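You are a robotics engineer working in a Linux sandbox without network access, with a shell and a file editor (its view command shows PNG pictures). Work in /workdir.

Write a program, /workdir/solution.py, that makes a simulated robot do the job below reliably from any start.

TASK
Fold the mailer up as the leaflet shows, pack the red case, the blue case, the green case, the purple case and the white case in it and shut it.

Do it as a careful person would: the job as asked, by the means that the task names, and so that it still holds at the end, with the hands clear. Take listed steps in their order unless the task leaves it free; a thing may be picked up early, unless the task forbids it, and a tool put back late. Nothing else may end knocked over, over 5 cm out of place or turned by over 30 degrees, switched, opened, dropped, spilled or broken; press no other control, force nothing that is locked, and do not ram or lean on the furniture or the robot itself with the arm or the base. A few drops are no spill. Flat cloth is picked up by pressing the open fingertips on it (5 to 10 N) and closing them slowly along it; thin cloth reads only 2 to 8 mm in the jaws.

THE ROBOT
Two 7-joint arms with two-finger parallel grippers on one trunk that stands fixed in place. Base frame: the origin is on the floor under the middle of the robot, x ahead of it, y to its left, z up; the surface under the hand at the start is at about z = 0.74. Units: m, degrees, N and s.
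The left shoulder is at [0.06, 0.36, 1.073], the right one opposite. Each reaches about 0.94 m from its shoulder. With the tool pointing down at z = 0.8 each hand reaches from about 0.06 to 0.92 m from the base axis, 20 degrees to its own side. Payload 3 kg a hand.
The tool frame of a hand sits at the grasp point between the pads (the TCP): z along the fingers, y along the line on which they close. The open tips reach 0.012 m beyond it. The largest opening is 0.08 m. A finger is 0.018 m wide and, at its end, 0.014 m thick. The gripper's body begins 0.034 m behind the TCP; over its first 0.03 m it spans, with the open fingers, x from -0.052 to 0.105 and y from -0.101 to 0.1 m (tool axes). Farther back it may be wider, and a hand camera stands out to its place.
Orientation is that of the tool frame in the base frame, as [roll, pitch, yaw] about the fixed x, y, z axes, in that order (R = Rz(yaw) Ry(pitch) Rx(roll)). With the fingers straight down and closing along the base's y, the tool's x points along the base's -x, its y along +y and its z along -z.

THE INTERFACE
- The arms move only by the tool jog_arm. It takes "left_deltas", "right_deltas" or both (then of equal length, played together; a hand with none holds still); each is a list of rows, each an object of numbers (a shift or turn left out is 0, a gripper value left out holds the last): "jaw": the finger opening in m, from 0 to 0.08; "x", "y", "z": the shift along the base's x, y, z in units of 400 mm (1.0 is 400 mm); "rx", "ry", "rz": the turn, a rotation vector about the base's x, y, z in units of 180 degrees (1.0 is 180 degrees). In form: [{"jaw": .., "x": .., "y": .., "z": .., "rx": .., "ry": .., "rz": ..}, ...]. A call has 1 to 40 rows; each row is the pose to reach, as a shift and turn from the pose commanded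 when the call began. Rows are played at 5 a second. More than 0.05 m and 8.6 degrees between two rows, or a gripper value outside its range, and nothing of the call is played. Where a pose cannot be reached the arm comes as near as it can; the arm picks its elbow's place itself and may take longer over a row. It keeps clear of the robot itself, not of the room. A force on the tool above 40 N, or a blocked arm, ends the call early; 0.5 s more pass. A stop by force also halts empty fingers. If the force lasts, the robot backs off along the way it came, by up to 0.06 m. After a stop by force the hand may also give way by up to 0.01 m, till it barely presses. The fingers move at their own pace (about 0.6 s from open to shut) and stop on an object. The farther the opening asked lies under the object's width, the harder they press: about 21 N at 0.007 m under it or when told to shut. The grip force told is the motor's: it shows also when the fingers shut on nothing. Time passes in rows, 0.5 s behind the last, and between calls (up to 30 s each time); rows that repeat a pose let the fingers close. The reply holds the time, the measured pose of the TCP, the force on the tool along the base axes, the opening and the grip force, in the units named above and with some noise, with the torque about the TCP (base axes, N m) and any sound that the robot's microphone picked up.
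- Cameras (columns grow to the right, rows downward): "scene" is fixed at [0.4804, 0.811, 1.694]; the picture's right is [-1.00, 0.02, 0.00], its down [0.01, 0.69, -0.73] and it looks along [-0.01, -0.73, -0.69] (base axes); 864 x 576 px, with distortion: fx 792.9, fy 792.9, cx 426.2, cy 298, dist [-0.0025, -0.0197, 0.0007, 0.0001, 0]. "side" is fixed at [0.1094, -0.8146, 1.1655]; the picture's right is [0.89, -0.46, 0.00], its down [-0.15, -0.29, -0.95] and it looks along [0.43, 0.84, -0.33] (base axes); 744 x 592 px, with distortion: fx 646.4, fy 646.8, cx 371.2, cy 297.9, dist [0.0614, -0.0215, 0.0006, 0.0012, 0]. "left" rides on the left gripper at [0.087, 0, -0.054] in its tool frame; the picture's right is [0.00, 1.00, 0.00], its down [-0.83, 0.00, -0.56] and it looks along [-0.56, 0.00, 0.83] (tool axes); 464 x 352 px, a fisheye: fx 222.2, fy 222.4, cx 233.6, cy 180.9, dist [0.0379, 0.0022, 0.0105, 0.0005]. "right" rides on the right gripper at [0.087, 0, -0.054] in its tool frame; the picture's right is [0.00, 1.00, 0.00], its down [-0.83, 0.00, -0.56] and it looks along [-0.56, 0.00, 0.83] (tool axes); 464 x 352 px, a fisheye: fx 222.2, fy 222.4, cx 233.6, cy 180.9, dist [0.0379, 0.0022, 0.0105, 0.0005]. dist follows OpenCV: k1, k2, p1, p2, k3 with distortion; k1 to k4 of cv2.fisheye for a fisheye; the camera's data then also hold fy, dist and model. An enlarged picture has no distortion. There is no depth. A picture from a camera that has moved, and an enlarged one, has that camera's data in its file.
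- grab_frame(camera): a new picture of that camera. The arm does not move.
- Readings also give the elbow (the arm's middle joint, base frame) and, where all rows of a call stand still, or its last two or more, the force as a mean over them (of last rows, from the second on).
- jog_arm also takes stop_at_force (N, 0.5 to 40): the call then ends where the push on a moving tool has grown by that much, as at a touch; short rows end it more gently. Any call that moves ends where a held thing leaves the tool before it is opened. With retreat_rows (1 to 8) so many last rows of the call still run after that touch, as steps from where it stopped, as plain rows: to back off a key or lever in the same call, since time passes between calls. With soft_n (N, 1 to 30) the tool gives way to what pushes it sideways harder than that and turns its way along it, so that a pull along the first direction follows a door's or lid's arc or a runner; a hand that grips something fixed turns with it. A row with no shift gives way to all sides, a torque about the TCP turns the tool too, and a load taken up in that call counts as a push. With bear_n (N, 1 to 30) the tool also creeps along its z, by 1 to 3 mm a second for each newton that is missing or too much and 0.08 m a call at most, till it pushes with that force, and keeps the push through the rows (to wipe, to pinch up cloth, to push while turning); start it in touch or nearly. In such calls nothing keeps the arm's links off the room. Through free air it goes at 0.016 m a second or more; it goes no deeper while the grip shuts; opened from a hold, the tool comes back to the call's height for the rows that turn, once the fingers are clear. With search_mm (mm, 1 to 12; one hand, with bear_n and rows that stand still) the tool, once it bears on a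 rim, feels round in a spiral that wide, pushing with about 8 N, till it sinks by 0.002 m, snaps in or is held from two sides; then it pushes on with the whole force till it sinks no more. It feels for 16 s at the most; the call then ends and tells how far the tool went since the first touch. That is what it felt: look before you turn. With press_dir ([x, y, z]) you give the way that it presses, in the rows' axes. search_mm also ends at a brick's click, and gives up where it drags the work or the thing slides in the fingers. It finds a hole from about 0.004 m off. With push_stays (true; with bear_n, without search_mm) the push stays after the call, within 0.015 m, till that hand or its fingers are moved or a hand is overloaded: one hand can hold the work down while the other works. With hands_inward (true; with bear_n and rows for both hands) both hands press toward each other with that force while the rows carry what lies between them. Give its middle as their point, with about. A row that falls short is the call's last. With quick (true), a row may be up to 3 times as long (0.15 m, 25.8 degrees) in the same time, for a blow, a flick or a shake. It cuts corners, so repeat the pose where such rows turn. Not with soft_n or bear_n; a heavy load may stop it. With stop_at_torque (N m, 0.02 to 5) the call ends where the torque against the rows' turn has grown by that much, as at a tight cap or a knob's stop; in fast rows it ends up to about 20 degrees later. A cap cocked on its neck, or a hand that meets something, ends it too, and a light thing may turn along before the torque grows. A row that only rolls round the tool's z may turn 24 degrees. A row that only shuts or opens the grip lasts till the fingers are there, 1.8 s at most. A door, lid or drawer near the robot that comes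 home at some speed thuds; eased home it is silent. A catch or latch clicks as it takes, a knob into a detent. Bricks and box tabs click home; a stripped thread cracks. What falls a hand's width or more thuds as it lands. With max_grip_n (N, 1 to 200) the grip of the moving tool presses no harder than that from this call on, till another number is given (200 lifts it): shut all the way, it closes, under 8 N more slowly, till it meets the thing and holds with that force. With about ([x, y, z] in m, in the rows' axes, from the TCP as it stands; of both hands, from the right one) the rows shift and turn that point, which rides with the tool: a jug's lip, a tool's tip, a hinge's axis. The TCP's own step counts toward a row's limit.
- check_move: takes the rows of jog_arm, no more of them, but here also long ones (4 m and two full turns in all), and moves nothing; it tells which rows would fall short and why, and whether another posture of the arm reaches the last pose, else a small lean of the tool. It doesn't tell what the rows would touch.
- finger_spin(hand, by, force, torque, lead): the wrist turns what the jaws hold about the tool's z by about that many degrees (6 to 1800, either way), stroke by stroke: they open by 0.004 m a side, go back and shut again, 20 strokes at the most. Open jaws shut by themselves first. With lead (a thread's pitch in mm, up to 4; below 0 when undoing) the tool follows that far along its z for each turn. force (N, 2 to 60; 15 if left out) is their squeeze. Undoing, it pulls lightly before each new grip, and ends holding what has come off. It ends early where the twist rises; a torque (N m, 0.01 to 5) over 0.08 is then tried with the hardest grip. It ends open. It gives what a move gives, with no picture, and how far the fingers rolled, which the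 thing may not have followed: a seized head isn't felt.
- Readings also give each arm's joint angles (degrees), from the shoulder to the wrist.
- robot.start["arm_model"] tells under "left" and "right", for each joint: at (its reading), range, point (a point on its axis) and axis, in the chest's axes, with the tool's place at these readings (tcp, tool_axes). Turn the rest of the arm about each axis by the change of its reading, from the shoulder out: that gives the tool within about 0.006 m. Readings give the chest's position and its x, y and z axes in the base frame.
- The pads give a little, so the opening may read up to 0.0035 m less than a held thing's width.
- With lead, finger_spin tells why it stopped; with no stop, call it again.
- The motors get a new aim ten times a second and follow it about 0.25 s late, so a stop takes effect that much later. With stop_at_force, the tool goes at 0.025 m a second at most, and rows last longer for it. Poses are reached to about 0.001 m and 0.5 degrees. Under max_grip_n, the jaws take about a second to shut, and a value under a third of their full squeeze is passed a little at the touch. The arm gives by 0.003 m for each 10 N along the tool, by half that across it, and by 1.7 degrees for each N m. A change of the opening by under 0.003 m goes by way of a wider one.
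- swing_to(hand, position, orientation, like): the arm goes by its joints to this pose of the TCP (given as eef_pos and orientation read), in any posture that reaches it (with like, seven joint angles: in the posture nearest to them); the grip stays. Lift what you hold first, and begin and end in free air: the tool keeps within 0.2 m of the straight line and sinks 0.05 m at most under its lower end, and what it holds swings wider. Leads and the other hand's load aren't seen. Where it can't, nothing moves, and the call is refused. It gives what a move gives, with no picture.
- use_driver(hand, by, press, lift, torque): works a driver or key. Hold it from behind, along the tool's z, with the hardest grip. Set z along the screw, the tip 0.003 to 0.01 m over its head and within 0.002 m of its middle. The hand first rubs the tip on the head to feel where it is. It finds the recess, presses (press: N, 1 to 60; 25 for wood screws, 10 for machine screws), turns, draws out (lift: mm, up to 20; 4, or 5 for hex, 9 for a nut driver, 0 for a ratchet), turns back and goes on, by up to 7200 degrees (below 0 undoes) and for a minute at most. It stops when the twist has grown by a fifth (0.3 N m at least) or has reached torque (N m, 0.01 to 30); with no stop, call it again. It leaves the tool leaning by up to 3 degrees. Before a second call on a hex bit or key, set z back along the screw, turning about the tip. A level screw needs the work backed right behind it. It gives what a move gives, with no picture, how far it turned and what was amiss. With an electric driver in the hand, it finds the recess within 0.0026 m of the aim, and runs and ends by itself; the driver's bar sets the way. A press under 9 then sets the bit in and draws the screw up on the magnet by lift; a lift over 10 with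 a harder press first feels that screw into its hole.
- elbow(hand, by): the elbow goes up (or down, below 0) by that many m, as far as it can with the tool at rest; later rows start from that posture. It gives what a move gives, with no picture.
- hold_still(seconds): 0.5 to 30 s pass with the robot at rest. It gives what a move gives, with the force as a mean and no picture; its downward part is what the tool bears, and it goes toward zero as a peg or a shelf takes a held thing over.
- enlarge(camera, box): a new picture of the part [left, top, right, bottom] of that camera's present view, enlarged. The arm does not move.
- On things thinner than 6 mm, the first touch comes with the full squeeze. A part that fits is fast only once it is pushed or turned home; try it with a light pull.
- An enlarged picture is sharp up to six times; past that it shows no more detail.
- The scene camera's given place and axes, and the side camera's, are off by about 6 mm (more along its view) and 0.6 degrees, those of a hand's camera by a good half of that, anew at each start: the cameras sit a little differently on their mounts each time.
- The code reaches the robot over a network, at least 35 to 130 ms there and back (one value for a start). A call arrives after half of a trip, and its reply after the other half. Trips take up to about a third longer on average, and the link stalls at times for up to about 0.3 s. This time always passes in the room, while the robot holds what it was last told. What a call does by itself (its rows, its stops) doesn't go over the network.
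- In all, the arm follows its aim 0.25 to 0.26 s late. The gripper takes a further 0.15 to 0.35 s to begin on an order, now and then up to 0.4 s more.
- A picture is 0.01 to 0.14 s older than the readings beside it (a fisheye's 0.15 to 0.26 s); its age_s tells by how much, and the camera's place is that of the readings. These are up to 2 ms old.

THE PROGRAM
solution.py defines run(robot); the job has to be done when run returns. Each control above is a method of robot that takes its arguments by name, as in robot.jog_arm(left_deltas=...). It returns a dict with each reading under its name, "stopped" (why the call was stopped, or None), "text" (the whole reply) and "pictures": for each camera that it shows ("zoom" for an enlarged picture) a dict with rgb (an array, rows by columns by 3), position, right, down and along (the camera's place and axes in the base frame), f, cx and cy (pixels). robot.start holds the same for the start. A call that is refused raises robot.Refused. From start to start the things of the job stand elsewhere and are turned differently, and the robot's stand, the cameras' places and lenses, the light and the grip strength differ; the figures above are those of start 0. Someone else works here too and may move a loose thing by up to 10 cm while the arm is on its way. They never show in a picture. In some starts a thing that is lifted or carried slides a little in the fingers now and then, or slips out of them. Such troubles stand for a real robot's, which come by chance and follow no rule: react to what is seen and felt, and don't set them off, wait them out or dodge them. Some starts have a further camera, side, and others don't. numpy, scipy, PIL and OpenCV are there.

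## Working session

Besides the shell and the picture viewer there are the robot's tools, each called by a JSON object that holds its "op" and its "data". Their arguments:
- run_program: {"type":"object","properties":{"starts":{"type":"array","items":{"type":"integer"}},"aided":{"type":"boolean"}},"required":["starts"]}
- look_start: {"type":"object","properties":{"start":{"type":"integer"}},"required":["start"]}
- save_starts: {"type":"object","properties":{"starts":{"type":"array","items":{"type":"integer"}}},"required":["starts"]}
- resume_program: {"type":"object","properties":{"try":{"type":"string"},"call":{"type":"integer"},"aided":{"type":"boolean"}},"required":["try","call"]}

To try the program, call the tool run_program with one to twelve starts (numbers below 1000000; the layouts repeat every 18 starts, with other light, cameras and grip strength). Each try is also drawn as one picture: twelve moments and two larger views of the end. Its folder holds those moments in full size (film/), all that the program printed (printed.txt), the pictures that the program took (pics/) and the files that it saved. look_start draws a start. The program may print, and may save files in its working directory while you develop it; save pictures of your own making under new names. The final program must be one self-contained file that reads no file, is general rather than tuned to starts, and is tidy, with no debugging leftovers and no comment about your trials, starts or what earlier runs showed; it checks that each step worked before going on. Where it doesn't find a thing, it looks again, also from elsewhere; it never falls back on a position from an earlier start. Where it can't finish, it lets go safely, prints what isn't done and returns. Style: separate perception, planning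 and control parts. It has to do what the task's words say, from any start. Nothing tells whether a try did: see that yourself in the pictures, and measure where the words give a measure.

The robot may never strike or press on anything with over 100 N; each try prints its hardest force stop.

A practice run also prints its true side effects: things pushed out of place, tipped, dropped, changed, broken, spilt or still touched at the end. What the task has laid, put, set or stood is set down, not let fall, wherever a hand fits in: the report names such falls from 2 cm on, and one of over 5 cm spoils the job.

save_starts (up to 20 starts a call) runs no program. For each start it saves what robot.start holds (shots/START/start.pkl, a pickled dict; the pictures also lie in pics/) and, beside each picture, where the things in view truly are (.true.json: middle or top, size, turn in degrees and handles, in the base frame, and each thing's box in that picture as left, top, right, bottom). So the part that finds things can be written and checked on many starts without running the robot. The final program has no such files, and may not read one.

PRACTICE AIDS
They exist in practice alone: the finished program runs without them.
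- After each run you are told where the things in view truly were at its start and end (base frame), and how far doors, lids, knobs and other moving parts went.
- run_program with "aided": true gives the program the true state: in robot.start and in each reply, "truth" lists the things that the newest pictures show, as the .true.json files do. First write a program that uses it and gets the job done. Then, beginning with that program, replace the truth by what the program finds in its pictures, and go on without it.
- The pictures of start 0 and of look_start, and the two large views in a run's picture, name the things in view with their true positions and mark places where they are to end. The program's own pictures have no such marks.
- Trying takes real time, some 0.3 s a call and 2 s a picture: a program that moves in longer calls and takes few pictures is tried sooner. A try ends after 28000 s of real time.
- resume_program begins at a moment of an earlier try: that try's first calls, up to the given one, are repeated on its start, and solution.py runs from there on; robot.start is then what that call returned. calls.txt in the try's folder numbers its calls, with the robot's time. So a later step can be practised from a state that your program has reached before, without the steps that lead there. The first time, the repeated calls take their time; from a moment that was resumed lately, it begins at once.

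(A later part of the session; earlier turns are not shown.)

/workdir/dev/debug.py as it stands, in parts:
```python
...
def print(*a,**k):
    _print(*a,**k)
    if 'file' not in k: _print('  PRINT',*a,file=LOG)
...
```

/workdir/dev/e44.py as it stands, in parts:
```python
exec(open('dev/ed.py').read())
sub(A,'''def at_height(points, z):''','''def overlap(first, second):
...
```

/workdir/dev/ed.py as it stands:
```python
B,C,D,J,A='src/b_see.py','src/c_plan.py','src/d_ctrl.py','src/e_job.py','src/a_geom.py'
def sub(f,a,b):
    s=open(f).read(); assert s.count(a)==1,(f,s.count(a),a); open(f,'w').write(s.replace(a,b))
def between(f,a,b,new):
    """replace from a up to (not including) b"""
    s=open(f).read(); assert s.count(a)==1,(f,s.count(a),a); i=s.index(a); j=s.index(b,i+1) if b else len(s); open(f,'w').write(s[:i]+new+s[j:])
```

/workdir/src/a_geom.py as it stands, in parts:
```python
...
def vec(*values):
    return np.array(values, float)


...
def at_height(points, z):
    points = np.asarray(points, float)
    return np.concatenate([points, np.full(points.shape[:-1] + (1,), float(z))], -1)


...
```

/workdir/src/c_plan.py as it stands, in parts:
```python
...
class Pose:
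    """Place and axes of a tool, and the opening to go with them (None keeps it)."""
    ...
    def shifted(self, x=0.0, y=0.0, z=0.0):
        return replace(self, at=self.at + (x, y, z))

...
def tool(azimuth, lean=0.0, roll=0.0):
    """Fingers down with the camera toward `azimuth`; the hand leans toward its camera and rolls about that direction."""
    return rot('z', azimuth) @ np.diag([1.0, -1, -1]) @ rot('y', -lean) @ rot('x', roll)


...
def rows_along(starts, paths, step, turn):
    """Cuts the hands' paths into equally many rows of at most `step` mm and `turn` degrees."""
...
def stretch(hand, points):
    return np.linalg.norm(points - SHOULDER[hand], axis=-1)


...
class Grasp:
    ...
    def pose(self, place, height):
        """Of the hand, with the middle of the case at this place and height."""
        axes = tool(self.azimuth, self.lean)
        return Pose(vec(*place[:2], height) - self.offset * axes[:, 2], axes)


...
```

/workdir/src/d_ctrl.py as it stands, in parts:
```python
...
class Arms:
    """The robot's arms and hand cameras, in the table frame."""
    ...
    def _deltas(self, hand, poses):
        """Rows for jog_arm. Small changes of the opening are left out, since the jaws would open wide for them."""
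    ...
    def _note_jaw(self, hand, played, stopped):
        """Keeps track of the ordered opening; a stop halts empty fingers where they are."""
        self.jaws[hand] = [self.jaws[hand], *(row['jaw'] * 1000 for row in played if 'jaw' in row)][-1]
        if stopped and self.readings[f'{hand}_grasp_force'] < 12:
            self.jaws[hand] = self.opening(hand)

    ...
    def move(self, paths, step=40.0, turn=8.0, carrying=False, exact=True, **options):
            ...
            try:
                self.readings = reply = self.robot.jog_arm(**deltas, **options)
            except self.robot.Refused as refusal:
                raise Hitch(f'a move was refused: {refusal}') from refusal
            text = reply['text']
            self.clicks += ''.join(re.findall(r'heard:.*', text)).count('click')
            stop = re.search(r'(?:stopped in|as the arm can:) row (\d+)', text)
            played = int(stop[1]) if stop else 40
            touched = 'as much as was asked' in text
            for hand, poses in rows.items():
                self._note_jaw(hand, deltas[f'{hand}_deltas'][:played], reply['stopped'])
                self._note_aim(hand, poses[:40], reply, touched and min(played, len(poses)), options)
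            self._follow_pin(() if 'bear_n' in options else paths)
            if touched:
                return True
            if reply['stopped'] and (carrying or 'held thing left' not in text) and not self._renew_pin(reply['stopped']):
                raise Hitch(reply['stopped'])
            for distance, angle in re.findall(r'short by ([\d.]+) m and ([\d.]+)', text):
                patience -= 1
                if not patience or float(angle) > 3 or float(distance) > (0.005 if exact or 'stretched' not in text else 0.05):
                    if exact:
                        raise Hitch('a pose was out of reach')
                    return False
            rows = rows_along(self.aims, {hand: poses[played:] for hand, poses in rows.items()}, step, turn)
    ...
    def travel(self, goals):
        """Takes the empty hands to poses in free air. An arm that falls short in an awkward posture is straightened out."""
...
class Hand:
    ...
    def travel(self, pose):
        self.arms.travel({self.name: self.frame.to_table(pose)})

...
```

```bash
cd /workdir && ./lg 093_start64 4 | head -130
```

```text
== 093_start64
#### 4 folding and latching the front wall (call 130, 314 s)
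132 320s swing_elbow<pin J[[6, 4, 17, 135, -2, 41, -66], [-35, 36, 64, 122, -38, 44, -37]] | 
134 324s descend<lower |r -64,85.0,20.1 F-0,-1,-0 j79.8/0 | 
135 326s feel_for<touch |r -65,85.7,16.5 F1,0,0 j79.6/0 |  touch
136 329s hold_down<hold_down |r -65,85.9,15.9 F-3,-5,21 j79.4/0 | 
138 335s descend<lower |l 62,-177.8,-6.1 F0,1,-1 j27.8/0 |r y85.8 F25 | 
139 339s raise_front<fold_front |l 62,-165.8,-6.7 F-0,0,-0 j27.8/0 |r y85.7 F24 |  touch
140 344s raise_front<fold_front |l 62,-147.4,49.4 F2,-3,-2 j27.5/0 |r y86.7 F23 | fw=26 wt=9 iw=8 bw=3 M0.4,2.1,-91 t3
141 349s raise_front<fold_front |l 62,-81.0,78.2 F-1,-2,-1 j27.4/0 |r y85.7 F23 | fw=89 wt=7 iw=6 bw=0 fe-=90 M0.2,1.1,-91 t0
142 354s wait<raise_front |r y87.0 F23 | 
143 356s raise_front<fold_front |l 62,-67.5,74.3 F0,-5,1 j27.0/0 |r y85.9 F22 | fw=92 wt=20 iw=12 fe-=105
144 358s raise_front<fold_front |l 62,-58.8,67.4 F2,-5,2 j27.1/0 |r y85.8 F23 | wt=39 s-=90
145 360s raise_front<fold_front |l 62,-52.8,57.9 F3,-4,3 j27.0/0 |r y85.7 F24 | wt=59
146 362s raise_front<fold_front |l 62,-51.0,49.6 F0,-3,7 j27.7/0 |r y85.7 F25 | wt=82 iw=9
147 363s raise_front<fold_front |l 61,-47.7,54.6 F0,-3,2 j33.4/0 |r y85.8 F24 | wt=68 iw=5 fe-=98
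148 365s press_inner_wall<fold_front |l 61,-44.9,48.6 F1,-2,4 j33.3/0 |r y85.7 F24 | wt=86 iw=8 fe-=94
149 367s press_inner_wall<fold_front |l 62,-41.9,42.7 F0,-1,6 j34.2/0 |r y85.7 F24 | wt=98 iw=11
150 369s press_inner_wall<fold_front |l 61,-41.3,39.7 F0,-1,8 j33.5/0 |r y85.7 F24 | iw=16
151 370s press_inner_wall<fold_front |l 61,-41.1,35.6 F-0,-0,8 j33.4/0 |r y85.7 F24 | iw=23
152 372s press_inner_wall<fold_front |l 62,-42.9,27.7 F0,0,4 j23.7/10 |r y86.7 F24 | iw=48 fe-=92 M1.1,2.7,-92 t0 LEFT6
153 374s press_inner_wall<fold_front |l 62,-40.7,21.1 F0,-2,2 j38.9/25 |r y85.5 F24 | fw=82 wt=81 fe-=89
154 376s press_inner_wall<fold_front |l 61,-41.2,17.6 F1,-4,3 j36.2/23 |r y85.7 F24 | wt=76 iw=59
155 377s squeeze_front<fold_front |l 62,-43.7,15.5 F0,-0,0 j30.0/24 |r y85.7 F24 | wt=57 iw=87
156 378s squeeze_front<fold_front |l 62,-44.2,15.4 F2,-2,0 j28.8/24 |r y85.7 F24 | fw=84 wt=49 iw=97
157 380s squeeze_front<fold_front |l 61,-45.4,15.5 F-0,3,0 j28.5/23 |r y85.4 F24 | wt=47 iw=100 M0.2,-0.1,-91 t0
158 381s squeeze_front<fold_front |l 61,-45.8,16.2 F-3,5,-0 j27.7/22 |r y85.3 F23 | iw=102
159 383s squeeze_front<fold_front |l 60,-47.0,16.8 F-3,7,-0 j26.8/24 |r y85.0 F24 | wt=40 iw=108
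160 385s squeeze_front<fold_front |l 59,-48.8,16.8 F-4,10,-0 j26.9/24 |r y84.5 F24 | wt=37 iw=111 M-0.8,-1.8,-90 t1
161 386s squeeze_front<fold_front |l 59,-47.4,18.0 F-5,9,0 j26.5/23 |r y85.7 F24 | 
162 389s squeeze_front<fold_front |l 59,-49.6,18.1 F-7,13,-0 j26.2/22 |r y83.9 F26 | wt=34 iw=113 M-1.0,-2.7,-90 t1
163 391s squeeze_front<fold_front |l 59,-47.2,18.0 F-7,10,0 j26.1/22 |r y85.8 F26 | 
164 394s squeeze_front<fold_front |l 59,-50.7,19.6 F-10,16,-0 j26.0/27 |r y84.0 F27 | wt=32 iw=116 M-0.6,-3.1,-89 t2
  PRINT Looking again: the inner wall did not come up against the front wall
165 397s grip<let_go |l 435,49.8,18.6 F0,-0,-1 j44.0/0 |r y-76.6 F23 | fw=63 wt=45 iw=69 M483.0,-11.0,-90 t0
166 398s let_go<fold_front |l 428,52.8,109.6 F-0,-0,0 j43.5/0 |r y-76.9 F23 | 
170 405s swing_elbow<raise_elbows J[[15, 1, 17, 145, 0, 34, -58], [-64, 20, 90, 146, -33, 38, -37]] | 
171 408s swing_elbow<raise_elbows J[[15, 1, 17, 145, 0, 34, -58], [11, -1, 18, 148, 1, 33, -61]] | 
  FIT 2v matched 0.97 cpu 2.2 err [-0.1  0.1 -0.4] fw=48/53 wt=57/45 iw=54/68
173 415s swing_elbow<pin J[[14, -7, 14, 148, 2, 38, -65], [-33, 34, 62, 122, -35, 42, -40]] | 
175 419s descend<lower |r -65,86.2,21.1 F0,-1,-0 j79.5/0 | 
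176 421s feel_for<touch |r -64,85.2,16.5 F-0,0,0 j79.5/0 |  touch
177 424s hold_down<hold_down |r -64,85.5,15.9 F-4,-5,21 j80.2/0 | 
179 428s descend<lower |l 61,-69.9,56.4 F0,0,-1 j79.3/0 |r y85.3 F26 | 
180 433s raise_front<fold_front |l 62,-36.4,67.1 F1,-3,-0 j80.1/1 |r y85.7 F23 | fw=85 M0.4,1.4,-90 t0
181 435s raise_front<fold_front |l 61,-53.8,52.2 F-0,-2,1 j34.8/0 |r y85.5 F23 | 
182 437s raise_front<fold_front |l 62,-47.2,50.0 F1,-3,-0 j34.7/1 |r y85.4 F24 | fw=82
183 438s press_inner_wall<fold_front |l 61,-45.2,46.0 F-0,-2,0 j34.9/1 |r y85.2 F23 | wt=47
184 440s press_inner_wall<fold_front |l 61,-41.9,40.4 F-1,-2,-0 j34.9/1 |r y85.2 F23 | fw=86 wt=56
185 442s press_inner_wall<fold_front |l 62,-41.4,36.1 F-0,-1,2 j34.8/0 |r y85.3 F23 | wt=59
186 444s press_inner_wall<fold_front |l 61,-43.0,32.5 F0,-2,1 j37.3/18 |r y85.2 F23 | fw=81 wt=32 iw=95
187 446s press_inner_wall<fold_front |l 61,-43.6,32.5 F3,-7,17 j34.9/25 |r y85.2 F22 | wt=14 iw=114
188 448s press_inner_wall<fold_front |l 61,-47.5,52.7 F-1,-1,-4 j36.9/13 |r y85.7 F23 | fw=63 wt=24 iw=98 bw=8 M0.9,2.3,-91 t8
189 450s press_inner_wall<fold_front |l 62,-44.3,45.3 F-2,-1,-3 j36.3/12 |r y85.1 F21 | fw=71 wt=27 bw=6 M1.5,1.8,-91 t6
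190 452s press_inner_wall<fold_front |l 62,-42.4,39.1 F-0,-3,-3 j36.2/12 |r y85.0 F23 | fw=78 wt=30 iw=100 bw=4 M1.3,1.9,-91 t3
191 454s press_inner_wall<fold_front |l 62,-42.1,35.0 F1,-2,-2 j36.6/12 |r y85.1 F22 | fw=81 bw=2 M1.4,2.1,-91 t1
192 455s press_inner_wall<fold_front |l 62,-41.5,32.8 F0,-3,1 j36.5/12 |r y85.2 F22 | fw=83
193 457s press_inner_wall<fold_front |l 62,-42.2,32.3 F6,-6,19 j34.1/17 |r y85.2 F24 | wt=18 iw=112
194 461s press_inner_wall<fold_front |l 62,-48.1,52.9 F1,-4,-3 j38.7/23 |r y85.5 F23 | fw=70 wt=4 iw=93 M1.4,2.2,-91 t3
195 463s press_inner_wall<fold_front |l 62,-45.5,44.7 F2,-3,-2 j38.6/23 |r y85.0 F23 | fw=76 wt=8 iw=96 M0.4,1.9,-91 t0
196 464s press_inner_wall<fold_front |l 62,-42.7,42.4 F1,-4,7 j38.6/22 |r y85.2 F22 | fw=80 wt=12
197 466s press_inner_wall<fold_front |l 62,-42.7,42.3 F4,-6,17 j38.6/23 |r y85.2 F22 | 
198 468s press_inner_wall<fold_front |l 61,-48.3,53.3 F2,-4,-2 j38.6/23 |r y85.4 F24 | fw=70 wt=3 M0.4,2.1,-91 t3
199 470s press_inner_wall<fold_front |l 62,-44.3,45.5 F0,-2,-2 j38.6/23 |r y85.1 F23 | fw=77 wt=7 M0.5,1.9,-91 t1
200 472s press_inner_wall<fold_front |l 62,-42.9,42.3 F2,-4,7 j38.6/22 |r y85.1 F22 | fw=79 wt=12
201 474s press_inner_wall<fold_front |l 62,-42.4,42.2 F5,-6,17 j38.6/22 |r y85.2 F22 | 
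202 476s press_inner_wall<fold_front |l 62,-47.8,51.9 F1,-4,-3 j38.7/23 |r y85.5 F24 | fw=71 wt=2 M1.5,2.1,-91 t3
203 478s press_inner_wall<fold_front |l 62,-45.1,45.4 F-1,-2,-2 j38.5/22 |r y85.0 F23 | fw=76 wt=7 M1.5,1.8,-91 t1
204 480s press_inner_wall<fold_front |l 62,-42.7,42.2 F4,-4,8 j38.5/22 |r y85.2 F22 | fw=79 wt=12
205 481s press_inner_wall<fold_front |l 62,-42.5,42.0 F6,-5,17 j38.6/22 |r y85.2 F22 | 
206 484s press_inner_wall<fold_front |l 62,-48.4,53.1 F1,-4,-3 j38.8/23 |r y85.4 F24 | fw=70 wt=2 bw=4 M0.5,2.0,-91 t3
  PRINT Looking again: the inner wall would not go down
207 486s grip<let_go |l 437,51.5,53.1 F-1,0,-1 j56.8/0 |r y-75.3 F23 | fw=63 wt=19 iw=69 bw=0 M487.0,-9.0,-91 t0
208 487s let_go<fold_front |l 437,52.2,109.8 F0,0,0 j56.6/0 |r y-75.3 F22 | wt=21
212 494s swing_elbow<raise_elbows J[[-5, 0, 37, 146, 0, 34, -58], [11, -1, 19, 149, 1, 33, -61]] | 
  FIT 2v matched 0.96 cpu 2.2 err [-1.  -0.  -0.4] s-=97/91 fw=43/53 wt=56/21 iw=39/69
214 501s swing_elbow<pin J[[-5, -9, 34, 149, 8, 38, -68], [-34, 37, 64, 121, -38, 44, -36]] | 
216 504s descend<lower |r -65,84.5,20.2 F-0,1,0 j79.8/0 | 
217 506s feel_for<touch |r -65,84.8,16.5 F-0,0,-1 j79.8/0 |  touch
218 509s hold_down<hold_down |r -65,85.0,15.8 F-4,-5,21 j80.1/0 | 
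220 513s descend<lower |l 61,-71.3,54.7 F-1,0,-0 j79.6/0 |r y84.9 F25 | 
221 518s raise_front<fold_front |l 62,-35.9,66.4 F1,-3,1 j80.0/1 |r y85.4 F22 | fw=85
222 520s raise_front<fold_front |l 62,-53.6,51.9 F0,-2,1 j34.0/1 |r y85.5 F22 | fw=82 M1.8,2.8,-92 t0
223 522s raise_front<fold_front |l 63,-46.4,49.7 F-0,-2,-1 j33.8/1 |r y84.8 F23 | wt=33 iw=72
224 523s press_inner_wall<fold_front |l 62,-43.7,46.0 F1,-1,1 j33.6/1 |r y84.8 F24 | wt=39 iw=76
225 525s press_inner_wall<fold_front |l 61,-41.8,40.6 F-0,-2,1 j33.7/1 |r y84.8 F24 | fw=85 wt=44 iw=82
226 527s press_inner_wall<fold_front |l 61,-41.8,36.2 F-1,-1,2 j33.7/1 |r y84.8 F24 | wt=47 iw=85
227 528s press_inner_wall<fold_front |l 62,-41.8,32.1 F0,-0,2 j34.0/1 |r y84.8 F24 | wt=49 iw=88
228 531s press_inner_wall<fold_front |l 62,-42.2,25.1 F-0,-3,2 j29.5/5 |r y84.8 F24 | fw=87 wt=47 iw=99
229 533s press_inner_wall<fold_front |l 62,-42.7,19.5 F0,-2,2 j31.2/5 |r y84.9 F24 | fw=83 wt=36 iw=105
230 535s press_inner_wall<fold_front |l 62,-43.3,17.7 F-0,-4,3 j30.0/0 |r y84.9 F24 | wt=46 iw=102 LEFT4
231 537s squeeze_front<fold_front |l 62,-44.4,15.9 F-2,3,-0 j26.0/4 |r y84.7 F24 | fw=86 wt=44 iw=107 LEFT3
232 538s squeeze_front<fold_front |l 62,-45.9,18.2 F-1,1,-1 j25.7/2 |r y84.8 F24 | wt=48
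233 540s squeeze_front<fold_front |l 62,-48.6,17.4 F0,-3,-0 j18.7/2 |r y84.9 F23 | fw=89 wt=54 iw=112 LEFT3
234 541s squeeze_front<fold_front |l 62,-51.5,16.5 F0,2,-0 j15.2/3 |r y85.7 F24 | wt=58 M0.7,-1.2,-92 t0 stopped in row 3 (right hand): passed its at 40 N 
235 544s hold_down<_renew_pin |r -65,84.4,15.9 F-4,-5,21 j79.4/0 | 
236 545s squeeze_front<fold_front |l 62,-54.0,16.5 F1,-2,-0 j8.9/27 |r y85.3 F24 | wt=61 iw=118
237 547s fold_front |r -170,58.7,164.5 F-0,-0,-0 j79.8/0 | fe+=90 M0.6,-0.2,-91 t0
238 549s latch_front<fold_front |l 62,-53.6,15.7 F-0,-0,1 j9.0/14 | 
239 550s latch_front<fold_front |l 61,-52.6,15.7 F1,-1,8 j8.9/14 | 
240 551s latch_front<fold_front |l 61,-52.6,15.6 F0,-1,10 j8.9/11 | 
241 552s latch_front<fold_front |l 61,-52.5,15.6 F0,-1,13 j8.9/11 | 
242 554s latch_front<fold_front |l 61,-52.8,15.1 F0,-1,15 j9.0/9 | 
243 555s latch_front<fold_front |l 61,-52.7,15.1 F1,-2,16 j9.0/8 | 
244 556s latch_front<fold_front |l 61,-52.7,15.1 F1,-2,16 j9.0/6 | 
245 557s latch_front<fold_front |l 61,-52.6,15.0 F2,-3,21 j8.9/14 | 
246 559s latch_front<fold_front |l 62,-53.6,17.1 F-0,1,0 j8.9/14 | 
247 561s grip<latch_front |l 62,-53.6,17.2 F0,0,-0 j23.6/0 | fw=57 wt=33 iw=75 M-0.2,5.9,-92 t0
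248 563s latch_front<fold_front |l 61,-28.9,21.4 F0,0,0 j80.2/0 | fw=53 iw=71 fe+=88 fe-=87 M-0.2,7.8,-93 t0
252 569s swing_elbow<raise_elbows J[[-63, 1, 95, 146, -1, 34, -58], [-67, 14, 94, 148, -24, 35, -43]] | 
253 573s swing_elbow<raise_elbows J[[-63, 1, 95, 146, -2, 34, -57], [18, -2, 12, 148, 0, 33, -60]] | 
  FIT 2v matched 0.98 cpu 1.7 err [ 1.   0.2 -0.2] s-=97/90 fw=46/53 wt=55/30 iw=47/70
255 579s swing_elbow<pin J[[-36, -16, 66, 148, 23, 41, -79], [-32, 38, 62, 118, -38, 45, -35]] | 
257 583s descend<lower |r -64,84.6,20.8 F-1,0,-0 j79.8/0 | 
258 585s feel_for<touch |r -65,84.8,16.3 F1,-0,1 j79.8/0 |  touch
259 588s hold_down<hold_down |r -65,85.1,15.9 F-5,-6,21 j79.8/0 | 
261 592s descend<lower |l 63,-70.9,54.7 F1,0,0 j80.2/0 |r y84.9 F24 | 
262 597s raise_front<fold_front |l 62,-37.1,67.5 F-0,-3,-1 j80.2/0 |r y85.4 F20 | fw=85 fe-=89 M1.2,-0.0,-93 t1
263 599s raise_front<fold_front |l 62,-54.2,52.4 F-0,-2,1 j34.3/2 |r y85.3 F23 | 
264 600s raise_front<fold_front |l 62,-47.7,49.5 F-0,-2,-1 j34.4/1 |r y84.8 F25 | wt=32
265 602s press_inner_wall<fold_front |l 62,-44.9,46.0 F1,-1,1 j34.2/1 |r y84.9 F23 | wt=38 iw=76
266 604s press_inner_wall<fold_front |l 61,-42.8,40.4 F-0,-1,2 j34.2/1 |r y84.8 F23 | wt=43 iw=82
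267 606s press_inner_wall<fold_front |l 62,-41.8,36.1 F-1,-1,2 j34.0/1 |r y84.8 F23 | fw=87 iw=85
268 607s press_inner_wall<fold_front |l 63,-42.3,33.0 F1,-1,3 j34.0/1 |r y84.8 F24 | wt=47 iw=87
269 609s press_inner_wall<fold_front |l 61,-43.2,26.8 F0,-3,3 j28.5/3 |r y84.8 F23 | fw=90 iw=97
270 612s press_inner_wall<fold_front |l 62,-42.5,19.6 F-0,-3,2 j45.5/2 |r y84.8 F23 | fw=72 wt=30 iw=71
271 613s press_inner_wall<fold_front |l 61,-43.5,17.4 F1,-4,2 j30.2/2 |r y84.8 F23 | fw=86
272 615s squeeze_front<fold_front |l 61,-47.0,16.6 F1,-6,1 j27.1/6 |r y84.9 F23 | fw=80 iw=74 M1.3,0.7,-94 t0
273 617s squeeze_front<fold_front |l 62,-48.9,15.7 F2,-7,-0 j23.7/7 |r y86.1 F23 | fw=72 wt=24 iw=87 M1.4,2.6,-95 t0
274 618s squeeze_front<fold_front |l 63,-51.6,15.3 F3,-8,-0 j21.7/15 |r y84.9 F22 | fw=70 wt=16 iw=97
```

```bash
cd /workdir && ./lg 092_start64 4 | sed -n '14,32p'; echo; grep -H "press_inner_wall" runs/0[6-9]*/log.txt | grep LEFT | cut -c1-190 | head -30; echo; ls -d runs/0[6-9]* | wc -l; grep -l "press_inner_wall" runs/0[6-9]*/log.txt | wc -l; grep -l "inner wall did not\|inner wall would not" runs/0[6-9]*/{log,printed}.txt 2>/dev/null
```

```text
136 344s raise_front<fold_front |l 62,-54.9,61.8 F6,-10,14 j26.4/0 |r y84.7 F23 | wt=50 fe-=93
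137 346s raise_front<fold_front |l 63,-50.9,49.6 F2,-3,7 j27.3/0 |r y84.6 F24 | wt=83 iw=9
138 347s raise_front<fold_front |l 62,-47.5,53.9 F0,-2,2 j33.8/0 |r y84.6 F24 | wt=70 iw=5 fe-=91
139 349s press_inner_wall<fold_front |l 62,-44.3,47.7 F-0,-2,4 j34.2/0 |r y84.7 F24 | wt=88 iw=8
140 351s press_inner_wall<fold_front |l 62,-40.9,42.7 F1,-1,5 j34.2/0 |r y84.6 F24 | wt=97 iw=11
141 352s press_inner_wall<fold_front |l 62,-41.3,40.0 F-0,-1,7 j34.2/0 |r y84.6 F24 | iw=15
142 354s press_inner_wall<fold_front |l 62,-40.7,35.1 F-0,-0,7 j34.1/0 |r y84.6 F25 | iw=24 s-=90
143 355s press_inner_wall<fold_front |l 62,-41.1,31.3 F0,-0,-0 j30.7/5 |r y84.5 F23 | iw=33 LEFT5
144 356s press_inner_wall<fold_front |l 62,-41.0,32.1 F-1,2,1 j32.2/5 |r y84.6 F23 |  LEFT2
145 358s press_inner_wall<fold_front |l 61,-41.6,29.9 F-1,2,0 j30.8/4 |r y84.6 F24 | iw=36 LEFT3
146 359s press_inner_wall<fold_front |l 61,-41.9,26.2 F1,2,2 j30.1/2 |r y84.5 F24 | iw=42 LEFT5
147 361s press_inner_wall<fold_front |l 61,-41.8,21.3 F-0,0,5 j29.8/2 |r y84.6 F25 | iw=46
148 362s press_inner_wall<fold_front |l 62,-42.0,17.8 F0,1,4 j29.9/2 |r y84.6 F25 | iw=49
149 364s squeeze_front<fold_front |l 62,-44.1,16.9 F-1,3,2 j26.1/1 |r y84.6 F23 | iw=56
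150 365s squeeze_front<fold_front |l 61,-46.0,17.1 F-1,5,2 j24.5/12 |r y84.4 F23 | iw=59
151 367s squeeze_front<fold_front |l 61,-48.1,17.9 F-1,3,3 j20.0/9 |r y84.6 F22 | wt=84 iw=79
152 369s squeeze_front<fold_front |l 61,-49.6,18.1 F1,3,5 j16.2/12 |r y84.6 F22 | wt=74 iw=95
153 371s squeeze_front<fold_front |l 61,-52.6,17.9 F-2,0,3 j9.1/27 |r y84.9 F22 | wt=71 iw=109
154 372s fold_front |l y-52.5 F5 |r -171,60.0,166.3 F-1,-0,0 j79.9/0 | fe+=90

runs/077_start24/log.txt:187 454s press_inner_wall<fold_front |l 62,-41.0,28.5 F-0,-0,6 j30.6/2 |r y86.0 F24 | fw=89 iw=39 LEFT6
runs/077_start26/log.txt:161 389s press_inner_wall<fold_front |l 61,-43.2,31.4 F1,-9,10 j30.0/1 |r y85.4 F25 | iw=38 LEFT6
runs/078_start27/log.txt:152 382s press_inner_wall<fold_front |l 62,-42.3,31.0 F0,-7,11 j30.3/1 |r y85.9 F24 | iw=38 M-0.5,1.7,-91 t0 LEFT6
runs/078_start28/log.txt:142 347s press_inner_wall<fold_front |l 62,-42.9,32.1 F2,-9,12 j30.2/1 |r y85.3 F22 | iw=37 LEFT6
runs/078_start32/log.txt:164 407s press_inner_wall<fold_front |l 61,-42.1,21.6 F0,-1,5 j30.2/1 |r y85.2 F24 | iw=49 M0.5,1.7,-87 t0 LEFT5
runs/080_start30/log.txt:153 376s press_inner_wall<fold_front |l y86.2 F22 |r 63,-39.9,29.0 F-0,1,4 j31.0/2 | iw=38 fe+=90 M-0.1,2.0,-89 t0 LEFT6
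runs/080_start35/log.txt:172 429s press_inner_wall<fold_front |l y85.5 F22 |r 62,-43.4,29.7 F-0,-6,8 j29.8/1 | iw=41 fe+=92 LEFT6
runs/080_start37/log.txt:174 435s press_inner_wall<fold_front |l y85.1 F21 |r 61,-43.5,31.2 F4,-9,11 j31.8/1 | fw=87 iw=37 LEFT6
runs/080_start37/log.txt:175 436s press_inner_wall<fold_front |l y85.2 F23 |r 61,-44.2,30.9 F0,2,1 j29.5/4 |  LEFT2
runs/080_start38/log.txt:140 368s press_inner_wall<fold_front |l y85.6 F22 |r 62,-42.8,31.2 F3,-9,13 j31.0/4 | fw=88 iw=37 LEFT6
runs/080_start38/log.txt:142 372s press_inner_wall<fold_front |l y85.6 F22 |r 61,-42.6,17.1 F0,3,2 j30.4/2 |  LEFT4
runs/080_start43/log.txt:163 399s press_inner_wall<fold_front |l y85.0 F22 |r 62,-42.6,31.2 F2,-7,10 j30.2/1 | iw=39 M0.1,2.0,-92 t0 LEFT6
runs/080_start49/log.txt:183 459s press_inner_wall<fold_front |l 62,-42.4,30.9 F2,-6,10 j30.7/1 |r y85.0 F22 | fw=88 iw=37 fe-=91 LEFT6
runs/082_start39/log.txt:172 448s press_inner_wall<fold_front |l 61,-43.7,29.3 F1,-6,9 j30.7/2 |r y85.5 F24 | fw=89 iw=39 LEFT6
runs/082_start39/log.txt:173 448s press_inner_wall<fold_front |l 61,-44.3,29.8 F-0,1,1 j28.5/2 |r y85.6 F23 |  LEFT2
runs/082_start41/log.txt:165 400s press_inner_wall<fold_front |l y84.8 F22 |r 63,-43.6,29.7 F3,-8,11 j30.9/3 | fw=88 iw=40 LEFT6
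runs/082_start41/log.txt:166 401s press_inner_wall<fold_front |l y84.3 F22 |r 62,-44.1,27.7 F0,0,1 j30.3/2 |  LEFT3
runs/083_start40/log.txt:143 363s press_inner_wall<fold_front |l y86.2 F23 |r 61,-43.0,20.0 F-0,0,4 j30.3/2 | iw=50 LEFT4
runs/083_start54/log.txt:203 497s press_inner_wall<fold_front |l 62,-40.6,30.1 F1,-2,7 j43.2/0 |r y85.4 F24 | fw=89 wt=95 iw=33 fe-=90 LEFT6
runs/083_start55/log.txt:152 382s press_inner_wall<fold_front |l y84.8 F24 |r 61,-41.1,32.5 F-1,-0,5 j38.2/3 | fw=88 wt=96 iw=33 LEFT5
runs/083_start58/log.txt:156 391s press_inner_wall<fold_front |l y85.3 F23 |r 62,-43.6,30.3 F1,-6,8 j31.0/1 | fw=87 iw=41 fe+=89 LEFT6
runs/083_start62/log.txt:151 376s press_inner_wall<fold_front |l y84.9 F22 |r 62,-41.9,31.0 F3,-9,11 j30.0/1 | iw=39 LEFT6
runs/083_start63/log.txt:174 426s press_inner_wall<fold_front |l 63,-42.5,27.5 F1,-1,3 j29.6/1 |r y85.2 F23 | iw=41 LEFT6
runs/084_start64/log.txt:184 452s press_inner_wall<fold_front |l 61,-42.8,31.7 F1,-3,10 j30.0/0 |r y85.3 F23 | iw=37 LEFT6
runs/084_start68/log.txt:162 400s press_inner_wall<fold_front |l 62,-41.0,29.7 F-1,0,2 j31.8/4 |r y84.7 F22 |  LEFT1
runs/092_start64/log.txt:143 355s press_inner_wall<fold_front |l 62,-41.1,31.3 F0,-0,-0 j30.7/5 |r y84.5 F23 | iw=33 LEFT5
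runs/092_start64/log.txt:144 356s press_inner_wall<fold_front |l 62,-41.0,32.1 F-1,2,1 j32.2/5 |r y84.6 F23 |  LEFT2
runs/092_start64/log.txt:145 358s press_inner_wall<fold_front |l 61,-41.6,29.9 F-1,2,0 j30.8/4 |r y84.6 F24 | iw=36 LEFT3
runs/092_start64/log.txt:146 359s press_inner_wall<fold_front |l 61,-41.9,26.2 F1,2,2 j30.1/2 |r y84.5 F24 | iw=42 LEFT5
runs/093_start64/log.txt:152 372s press_inner_wall<fold_front |l 62,-42.9,27.7 F0,0,4 j23.7/10 |r y86.7 F24 | iw=48 fe-=92 M1.1,2.7,-92 t0 LEFT6

103
70
runs/064_start4/log.txt
runs/065_start0/log.txt
runs/065_start13/log.txt
runs/065_start4/log.txt
runs/066_start0/log.txt
runs/066_start13/log.txt
runs/066_start4/log.txt
runs/069_start7/log.txt
runs/093_start64/log.txt
runs/064_start4/printed.txt
runs/065_start0/printed.txt
runs/065_start13/printed.txt
runs/065_start4/printed.txt
runs/066_start0/printed.txt
runs/066_start13/printed.txt
runs/066_start4/printed.txt
runs/069_start7/printed.txt
runs/093_start64/printed.txt
```

```bash
cd /workdir && sed -n '149,155p' runs/093_start64/calls.txt | cut -c1-700; grep -h "press_inner_wall" runs/0[7-9]*/log.txt | awk '{z=$5; sub(/.*,/,"",z); if (z>24 && z<31) print $7}' | sort | uniq -c | sort -k1,1nr | head -40 | tr '\n' ' '
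```

```text
149 367.0 s jog_arm
150 368.6 s jog_arm
151 370.2 s jog_arm
152 371.9 s jog_arm
153 373.7 s jog_arm
154 375.6 s jog_arm
155 377.3 s jog_arm
      3 j30.6/2       2 j30.1/1       1 j23.7/10       1 j28.5/2       1 j28.5/3       1 j29.5/5       1 j29.6/1       1 j30.1/2       1 j30.2/2       1 j30.3/2       1 j30.5/1       1 j30.5/2       1 j30.6/4       1 j30.7/1       1 j30.7/2       1 j30.7/3       1 j30.7/4       1 j30.8/4       1 j31.0/3       1 j31.8/4       1 j31.9/4       1 j43.2/0 
```

```bash
cd /workdir && for s in 66 68; do echo == $s; awk '/^#### 7/{on=1} on' runs/093_start$s/log.txt | awk '/DROP/{on=1} on' | grep -E 'BLOCK|DROP|PRINT|TRUE|grip<move_case|drag_case|lower_case.*touch|####|OOR|LEFT' | cut -c1-215 | awk '/OOR/{if(++c>2)next} !/OOR/{c=0} {print}' | head -52; done
```

```text
== 66
  DROP red
  BLOCK red [570. 255.  51.] h13 tilt 0 m0.67 true tilt 180 z13 err [1. 1. 0.] at [-151.   67.]
  PRINT Looking again: forced drop
277 677s grip<move_case |l 570,254.7,21.8 F-0,-0,0 j36.7/33 r[0 0 9] t180 | 
281 685s lower_case<move_case |l 560,264.1,22.0 F0,-0,-0 j36.7/34 r[1 0 9] t180 |  touch
  BLOCK red [560. 266.  -7.] h13 tilt 0 m0.67 true tilt 180 z13 err [0. 1. 0.] at [-162.   57.]
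294 715s grip<move_case |l 802,304.2,22.1 F0,-0,0 j36.4/33 b[ 2 -1  9] t0 | 
298 725s lower_case<move_case |l 526,149.9,24.9 F1,-0,0 j36.4/34 r[-31 116  12] t180 |  touch
308 744s grip<move_case |l 502,309.7,22.1 F-0,0,0 j36.6/34 g[1 0 9] t0 | 
312 753s lower_case<move_case |l 480,151.4,24.8 F-1,-0,0 j36.6/34 r[-77 116  12] t180 |  touch
322 773s grip<move_case |r 652,-107.2,22.6 F-0,-0,0 j36.1/34 p[ 1 -1 10] t0 | 
326 783s lower_case<move_case |r 523,58.2,25.4 F-1,-0,-0 j36.1/34 r[-30 208  13] t180 |  touch
336 802s grip<move_case |r 754,-65.9,22.2 F0,0,0 j36.2/34 w[ 0 -1  9] t0 | 
338 808s grip<move_case |r 482,21.9,73.6 F0,0,-0 j60.3/0 p[-168 -132   60] t0 | 
  DROP white
  BLOCK white [482.  45.  84.] h21 tilt -90 m0.45 true tilt 0 z13 err [-273.  111.    8.] at [163. 262.]
  PRINT Looking again: forced drop
352 843s drag_case<free_case |l 482,45.2,52.1 F-0,-1,-1 j0.0/26 p[-186 -134   39] t0 |  touch
353 845s drag_case<free_case |l 484,54.2,52.3 F-0,-0,3 j0.0/27 r[-52 218  39] t180 | 
354 846s drag_case<free_case |l 485,55.1,80.4 F-1,0,1 j0.0/26 r[-52 217  67] t180 | 
  BLOCK white [485.  54.  82.] h20 tilt -90 m0.53 true tilt 0 z13 err [-270.  120.    7.] at [164. 261.]
367 875s grip<move_case |l 485,54.5,29.2 F0,-0,-0 j26.1/34 r[-46 219  16] t180 | 
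371 884s lower_case<move_case |l 488,-69.3,26.1 F-0,-0,0 j26.1/34 p[-38 164  13] t0 |  touch
  BLOCK white [486. -66.  -0.] h19 tilt -90 m0.49 true tilt 0 z13 err [-269.   -0.    6.] at [164. 261.]
382 912s grip<move_case |l 561,266.0,22.5 F-0,0,0 j37.8/34 r[-2  0  9] t180 | 
386 922s lower_case<move_case |l 543,263.3,22.6 F-0,0,-0 j37.4/33 r[-2  1 10] t180 |  touch
  BLOCK red [545. 264.   3.] h13 tilt 0 m0.67 true tilt 180 z13 err [ 0. -0.  0.] at [-160.   42.]
397 949s grip<move_case |l 553,264.9,27.8 F-0,0,-0 j36.2/33 r[ 1  0 17] t180 | 
400 955s lower_case<move_case |l 534,263.3,55.3 F-0,0,-0 j36.2/34 r[ 1  0 18] t119 |  left hand OOR: row 7 (row 7: joint 6 at its end (1 is at the shoulder); short by 0.005 m and 0.0 degrees)
401 956s lower_case<move_case |l 535,263.9,52.7 F-0,0,-1 j36.2/34 r[ 2  0 17] t119 |  left hand OOR: row 2 (row 2: joint 6 at its end (1 is at the shoulder); short by 0.006 m and 0.0 degrees)
404 963s lower_case<move_case |l 552,264.2,28.4 F1,0,1 j36.2/34 r[ 1  0 18] t180 |  touch
  BLOCK red [544. 264.  96.] h13 tilt 0 m0.67 true tilt 180 z13 err [1. 0. 0.] at [-160.   40.]
  PRINT Looking again: a pose was out of reach
419 995s grip<move_case |l 543,264.1,21.2 F-0,-0,0 j36.5/34 r[0 0 8] t180 | 
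423 1005s lower_case<move_case |l 543,263.4,21.4 F-1,-0,0 j36.5/34 r[0 0 8] t180 |  touch
  BLOCK red [543. 264.  83.] h13 tilt 0 m0.68 true tilt 180 z13 err [-0.  1.  0.] at [-159.   41.]
434 1033s grip<move_case |l 551,263.4,27.8 F-0,0,0 j36.2/34 r[ 1  1 17] t180 | 
437 1039s lower_case<move_case |l 534,263.1,56.0 F0,0,-1 j36.2/34 r[ 1  0 17] t119 |  left hand OOR: row 7 (row 7: joint 6 at its end (1 is at the shoulder); short by 0.005 m and 0.0 degrees)
438 1040s lower_case<move_case |l 534,263.1,52.9 F-0,-0,0 j36.2/34 r[ 2  0 17] t120 |  left hand OOR: row 2 (row 2: joint 6 at its end (1 is at the shoulder); short by 0.004 m and 0.0 degrees)
445 1051s lower_case<move_case |l 551,263.6,28.1 F1,0,-0 j36.4/34 r[ 1  0 18] t180 |  touch
  BLOCK red [542. 266. -10.] h13 tilt 0 m0.67 true tilt 180 z13 err [0. 1. 0.] at [-161.   40.]
  PRINT Looking again: a pose was out of reach
460 1085s grip<move_case |l 542,265.9,22.1 F-0,0,0 j36.4/34 r[-2  0  9] t180 | 
464 1095s lower_case<move_case |l 543,263.3,22.0 F0,1,0 j36.4/33 r[-2  0  9] t180 |  touch
  BLOCK red [545. 264.  -6.] h13 tilt 0 m0.67 true tilt 180 z13 err [0. 1. 0.] at [-160.   42.]
475 1124s grip<move_case |l 553,263.8,28.0 F-0,-0,1 j36.4/34 r[ 1  0 18] t180 | 
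478 1130s lower_case<move_case |l 534,263.7,57.2 F0,0,-1 j36.4/34 r[ 1  1 17] t119 |  left hand OOR: row 7 (row 7: joint 6 at its end (1 is at the shoulder); short by 0.006 m and 0.0 degrees)
481 1136s lower_case<move_case |l 554,263.9,28.2 F0,0,1 j36.5/34 r[ 1  0 18] t180 |  touch
  BLOCK red [545. 266. -10.] h13 tilt 0 m0.68 true tilt 180 z13 err [0. 1. 0.] at [-162.   42.]
  PRINT Looking again: a pose was out of reach
496 1170s grip<move_case |l 545,266.2,22.3 F-0,-0,0 j36.8/34 r[-1  0  9] t180 | 
500 1180s lower_case<move_case |l 542,263.5,22.0 F0,0,-1 j36.8/34 r[-1  0  9] t180 |  touch
== 68
  DROP blue
  BLOCK blue [459. -31.  85.] h22 tilt 90 m0.41 true tilt 90 z21 err [-0.  2.  1.] at [-69.  12.]
  PRINT Looking again: forced drop
286 684s grip<move_case |r 459,-30.0,31.0 F0,-0,-0 j36.7/26 b[ 3  0 10] t90 | 
290 691s lower_case<move_case |r 389,66.2,28.1 F-0,-0,0 j36.7/26 b[3 0 9] t90 |  touch
  BLOCK blue [388.  64.  89.] h19 tilt -90 m0.59 true tilt 90 z18 err [-1.  1.  0.] at [-160.  -65.]
303 719s grip<move_case |l 456,106.9,22.5 F-0,-0,0 j36.5/26 g[ 0  1 10] t0 | 
307 726s lower_case<move_case |l 429,-54.6,28.0 F-1,0,0 j36.5/26 g[ 0  0 12] t0 |  touch
318 747s grip<move_case |r 714,-258.7,22.1 F0,-0,-0 j36.5/26 p[-1  0  9] t0 | 
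322 757s lower_case<move_case |r 467,-149.2,24.8 F-1,-1,-0 j36.5/26 p[-1  0  9] t0 |  touch
332 777s grip<move_case |r 505,-340.7,21.7 F-0,-0,0 j36.4/26 w[1 0 9] t0 | 
334 783s grip<move_case |r 434,-184.5,73.4 F-0,-0,-0 j60.4/0 w[12 32 52] t90 | 
  DROP white
  BLOCK white [ 415. -155.   90.] h20 tilt 90 m0.43 true tilt 90 z21 err [-0.  2. -1.] at [ 58. -24.]
  PRINT Looking again: forced drop
348 815s grip<move_case |r 414,-154.9,28.3 F-0,0,0 j26.2/26 w[1 0 7] t90 | 
352 823s lower_case<move_case |r 389,-266.9,25.4 F0,0,0 j26.2/26 w[1 0 6] t90 |  touch
  BLOCK white [ 388. -266.   87.] h18 tilt -90 m0.46 true tilt 90 z18 err [-0.  1.  0.] at [169. -44.]
364 851s grip<move_case |l 389,64.3,27.5 F-0,-0,0 j26.2/25 b[0 0 8] t90 | 
368 859s lower_case<move_case |l 493,56.0,27.5 F-0,-0,0 j26.2/26 b[0 1 9] t90 |  touch
  BLOCK blue [493.  56.  -5.] h19 tilt -90 m0.57 true tilt 90 z18 err [-1.  1.  0.] at [-159.   41.]
379 885s grip<move_case |r 501,56.2,33.1 F0,0,-0 j36.8/25 b[ 0  0 16] t90 | 
383 893s lower_case<move_case |r 485,56.5,34.2 F1,-0,0 j36.8/26 b[-1  0 16] t151 |  touch
  BLOCK blue [496.  57.  -8.] h13 tilt 0 m0.63 true tilt 180 z13 err [-1.  1.  0.] at [-160.   43.]
394 921s grip<move_case |r 504,55.5,28.0 F-0,-0,-0 j36.5/26 b[-1  1 17] t180 | 
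398 929s lower_case<move_case |r 484,56.6,36.6 F0,0,0 j36.5/26 b[-1  0 17] t119 |  touch
  BLOCK blue [475.  59.  -6.] h19 tilt -90 m0.57 true tilt 90 z18 err [0. 2. 0.] at [-160.   21.]
409 957s grip<move_case |r 483,58.0,33.1 F-0,0,-0 j36.3/26 b[ 0  0 16] t90 | 
413 965s lower_case<move_case |r 484,57.1,34.1 F-0,0,0 j36.3/26 b[-1 -1 16] t29 |  touch
  BLOCK blue [499.  57.  -8.] h13 tilt -1 m0.59 true tilt 0 z13 err [-0.  2.  0.] at [-159.   46.]
426 994s grip<move_case |l 499,56.7,21.9 F0,-0,-0 j36.7/26 b[0 0 9] t0 | 
427 996s move_case<move_case |l 499,57.0,69.6 F-0,-0,-1 j0.2/18 b[ 0  0 57] t0 |  LEFT4
  BLOCK blue [498.  57.  85.] h13 tilt 0 m0.60 true tilt 0 z13 err [-1.  0.  0.] at [-161.   45.]
  PRINT Looking again: stopped in row 4 (left hand): the held thing left the tool; the commanded pose is now the measured one
443 1028s grip<move_case |l 499,57.9,21.9 F-0,0,0 j36.7/26 b[-2  0  9] t0 | 
447 1037s lower_case<move_case |l 424,-146.1,24.9 F1,0,0 j36.7/25 b[-1  0  9] t0 |  touch
455 1055s grip<move_case |r 387,-267.5,27.7 F0,0,0 j25.9/26 w[-2  0  9] t90 | 
459 1064s lower_case<move_case |r 462,-263.7,27.9 F-0,-0,-0 j25.9/26 w[-2 -1  9] t91 |  touch
  BLOCK white [ 462. -262.   -3.] h18 tilt -90 m0.47 true tilt 90 z18 err [-1.  0.  0.] at [159.  30.]
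468 1086s _cross<travel |l 156,35.3,170.6 F0,0,0 j52.0/0 |r 466,9.3,199.7 F1,0,0 j79.3/0 |  left hand OOR: row 13 (row 13: the arm is stretched; short by 0.004 m and 1.0 degrees)
469 1087s _cross<travel |l 156,35.3,150.5 F1,0,0 j52.0/0 |r 465,9.6,199.8 F-1,1,-0 j79.3/0 |  left hand OOR: row 2 (row 2: the arm is stretched; short by 0.02 m and 1.0 degrees)
  BLOCK white [ 463. -262.   -4.] h19 tilt -90 m0.48 true tilt 90 z18 err [-0. -0.  0.] at [159.  30.]
  PRINT Looking again: a pose was out of reach
485 1120s grip<move_case |r 462,-262.2,28.0 F-0,0,0 j26.1/26 w[0 0 9] t90 | 
489 1127s lower_case<move_case |r 463,-263.0,27.9 F0,-0,-1 j26.1/26 w[0 0 9] t90 |  touch
  BLOCK white [ 462. -263.   -3.] h19 tilt -90 m0.50 true tilt 90 z18 err [-1. -0.  0.] at [160.  30.]
498 1148s _cross<travel |l 156,35.2,169.2 F0,-1,1 j52.3/0 |r 466,9.9,199.2 F1,-1,1 j79.9/0 |  left hand OOR: row 13 (row 13: the arm is stretched; short by 0.005 m and 1.0 degrees)
499 1148s _cross<travel |l 156,35.6,151.2 F0,-0,0 j52.3/0 |r 467,9.9,200.2 F-0,-0,-1 j79.9/0 |  left hand OOR: row 1 (row 1: the arm is stretched; short by 0.019 m and 1.0 degrees)
  BLOCK white [ 461. -263.  178.] h18 tilt -90 m0.48 true tilt 90 z18 err [-2. -0.  0.] at [160.  30.]
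  PRINT Looking again: a pose was out of reach
516 1183s grip<move_case |r 461,-262.9,28.4 F0,-0,0 j26.0/26 w[ 0 -1 10] t90 | 
520 1190s lower_case<move_case |r 463,-262.4,28.4 F-1,-1,-0 j26.0/26 w[1 0 9] t90 |  touch
```

```bash
cd /workdir && python3 - <<'EOF'
exec(open('dev/ed.py').read())
sub(D,'''"""Keeps track of the ordered opening; a stop halts empty fingers where they are."""''','''"""Keeps track of the ordered opening; a stop by force halts empty fingers where they are."""''')
sub(D,"self._note_jaw(hand, deltas[f'{hand}_deltas'][:played], reply['stopped'])","self._note_jaw(hand, deltas[f'{hand}_deltas'][:played], reply['stopped'] and not lost)")
sub(D,"            touched = 'as much as was asked' in text\n","            touched, lost = 'as much as was asked' in text, 'held thing left' in text\n")
sub(D,"(carrying or 'held thing left' not in text)","(carrying or not lost)")
EOF
cat > dev/x_reach.py <<'EOF'

def run(robot):
    arms=Arms(robot)
    arms.travel({'right':Pose(vec(300,-650,300),tool(270)),'left':Pose(vec(560,100,170),tool(180))})
    for x in 400,450,500,550,600:
        o=f'{x}: '
        for y in range(-300,501,50):
            res=''
            for lean,h in (-28,13),(33,21.5):
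                p=Grasp('left',180,lean,17).pose((x,y),h)
                rows=rows_along(arms.aims,{'left':[p.at_height(170),p.shifted(z=58),p]},100,20)['left']
                t=robot.check_move(left_deltas=arms._deltas('left',rows))['text']
                res+='s' if 'stretched' in t else '6' if 'joint 6' in t else 'x' if 'short by' in t else '.'
            o+=f' {y}({stretch("left",vec(x,y)):.0f}){res}'
        print(o)
    print(t[:400]); print([j['range'] for j in robot.start['arm_model']['left']['joints']] if 'joints' in robot.start['arm_model']['left'] else robot.start['arm_model']['left'].keys())
EOF
./mk dev 9 dev/x_reach.py
```

```text
(no output)
```

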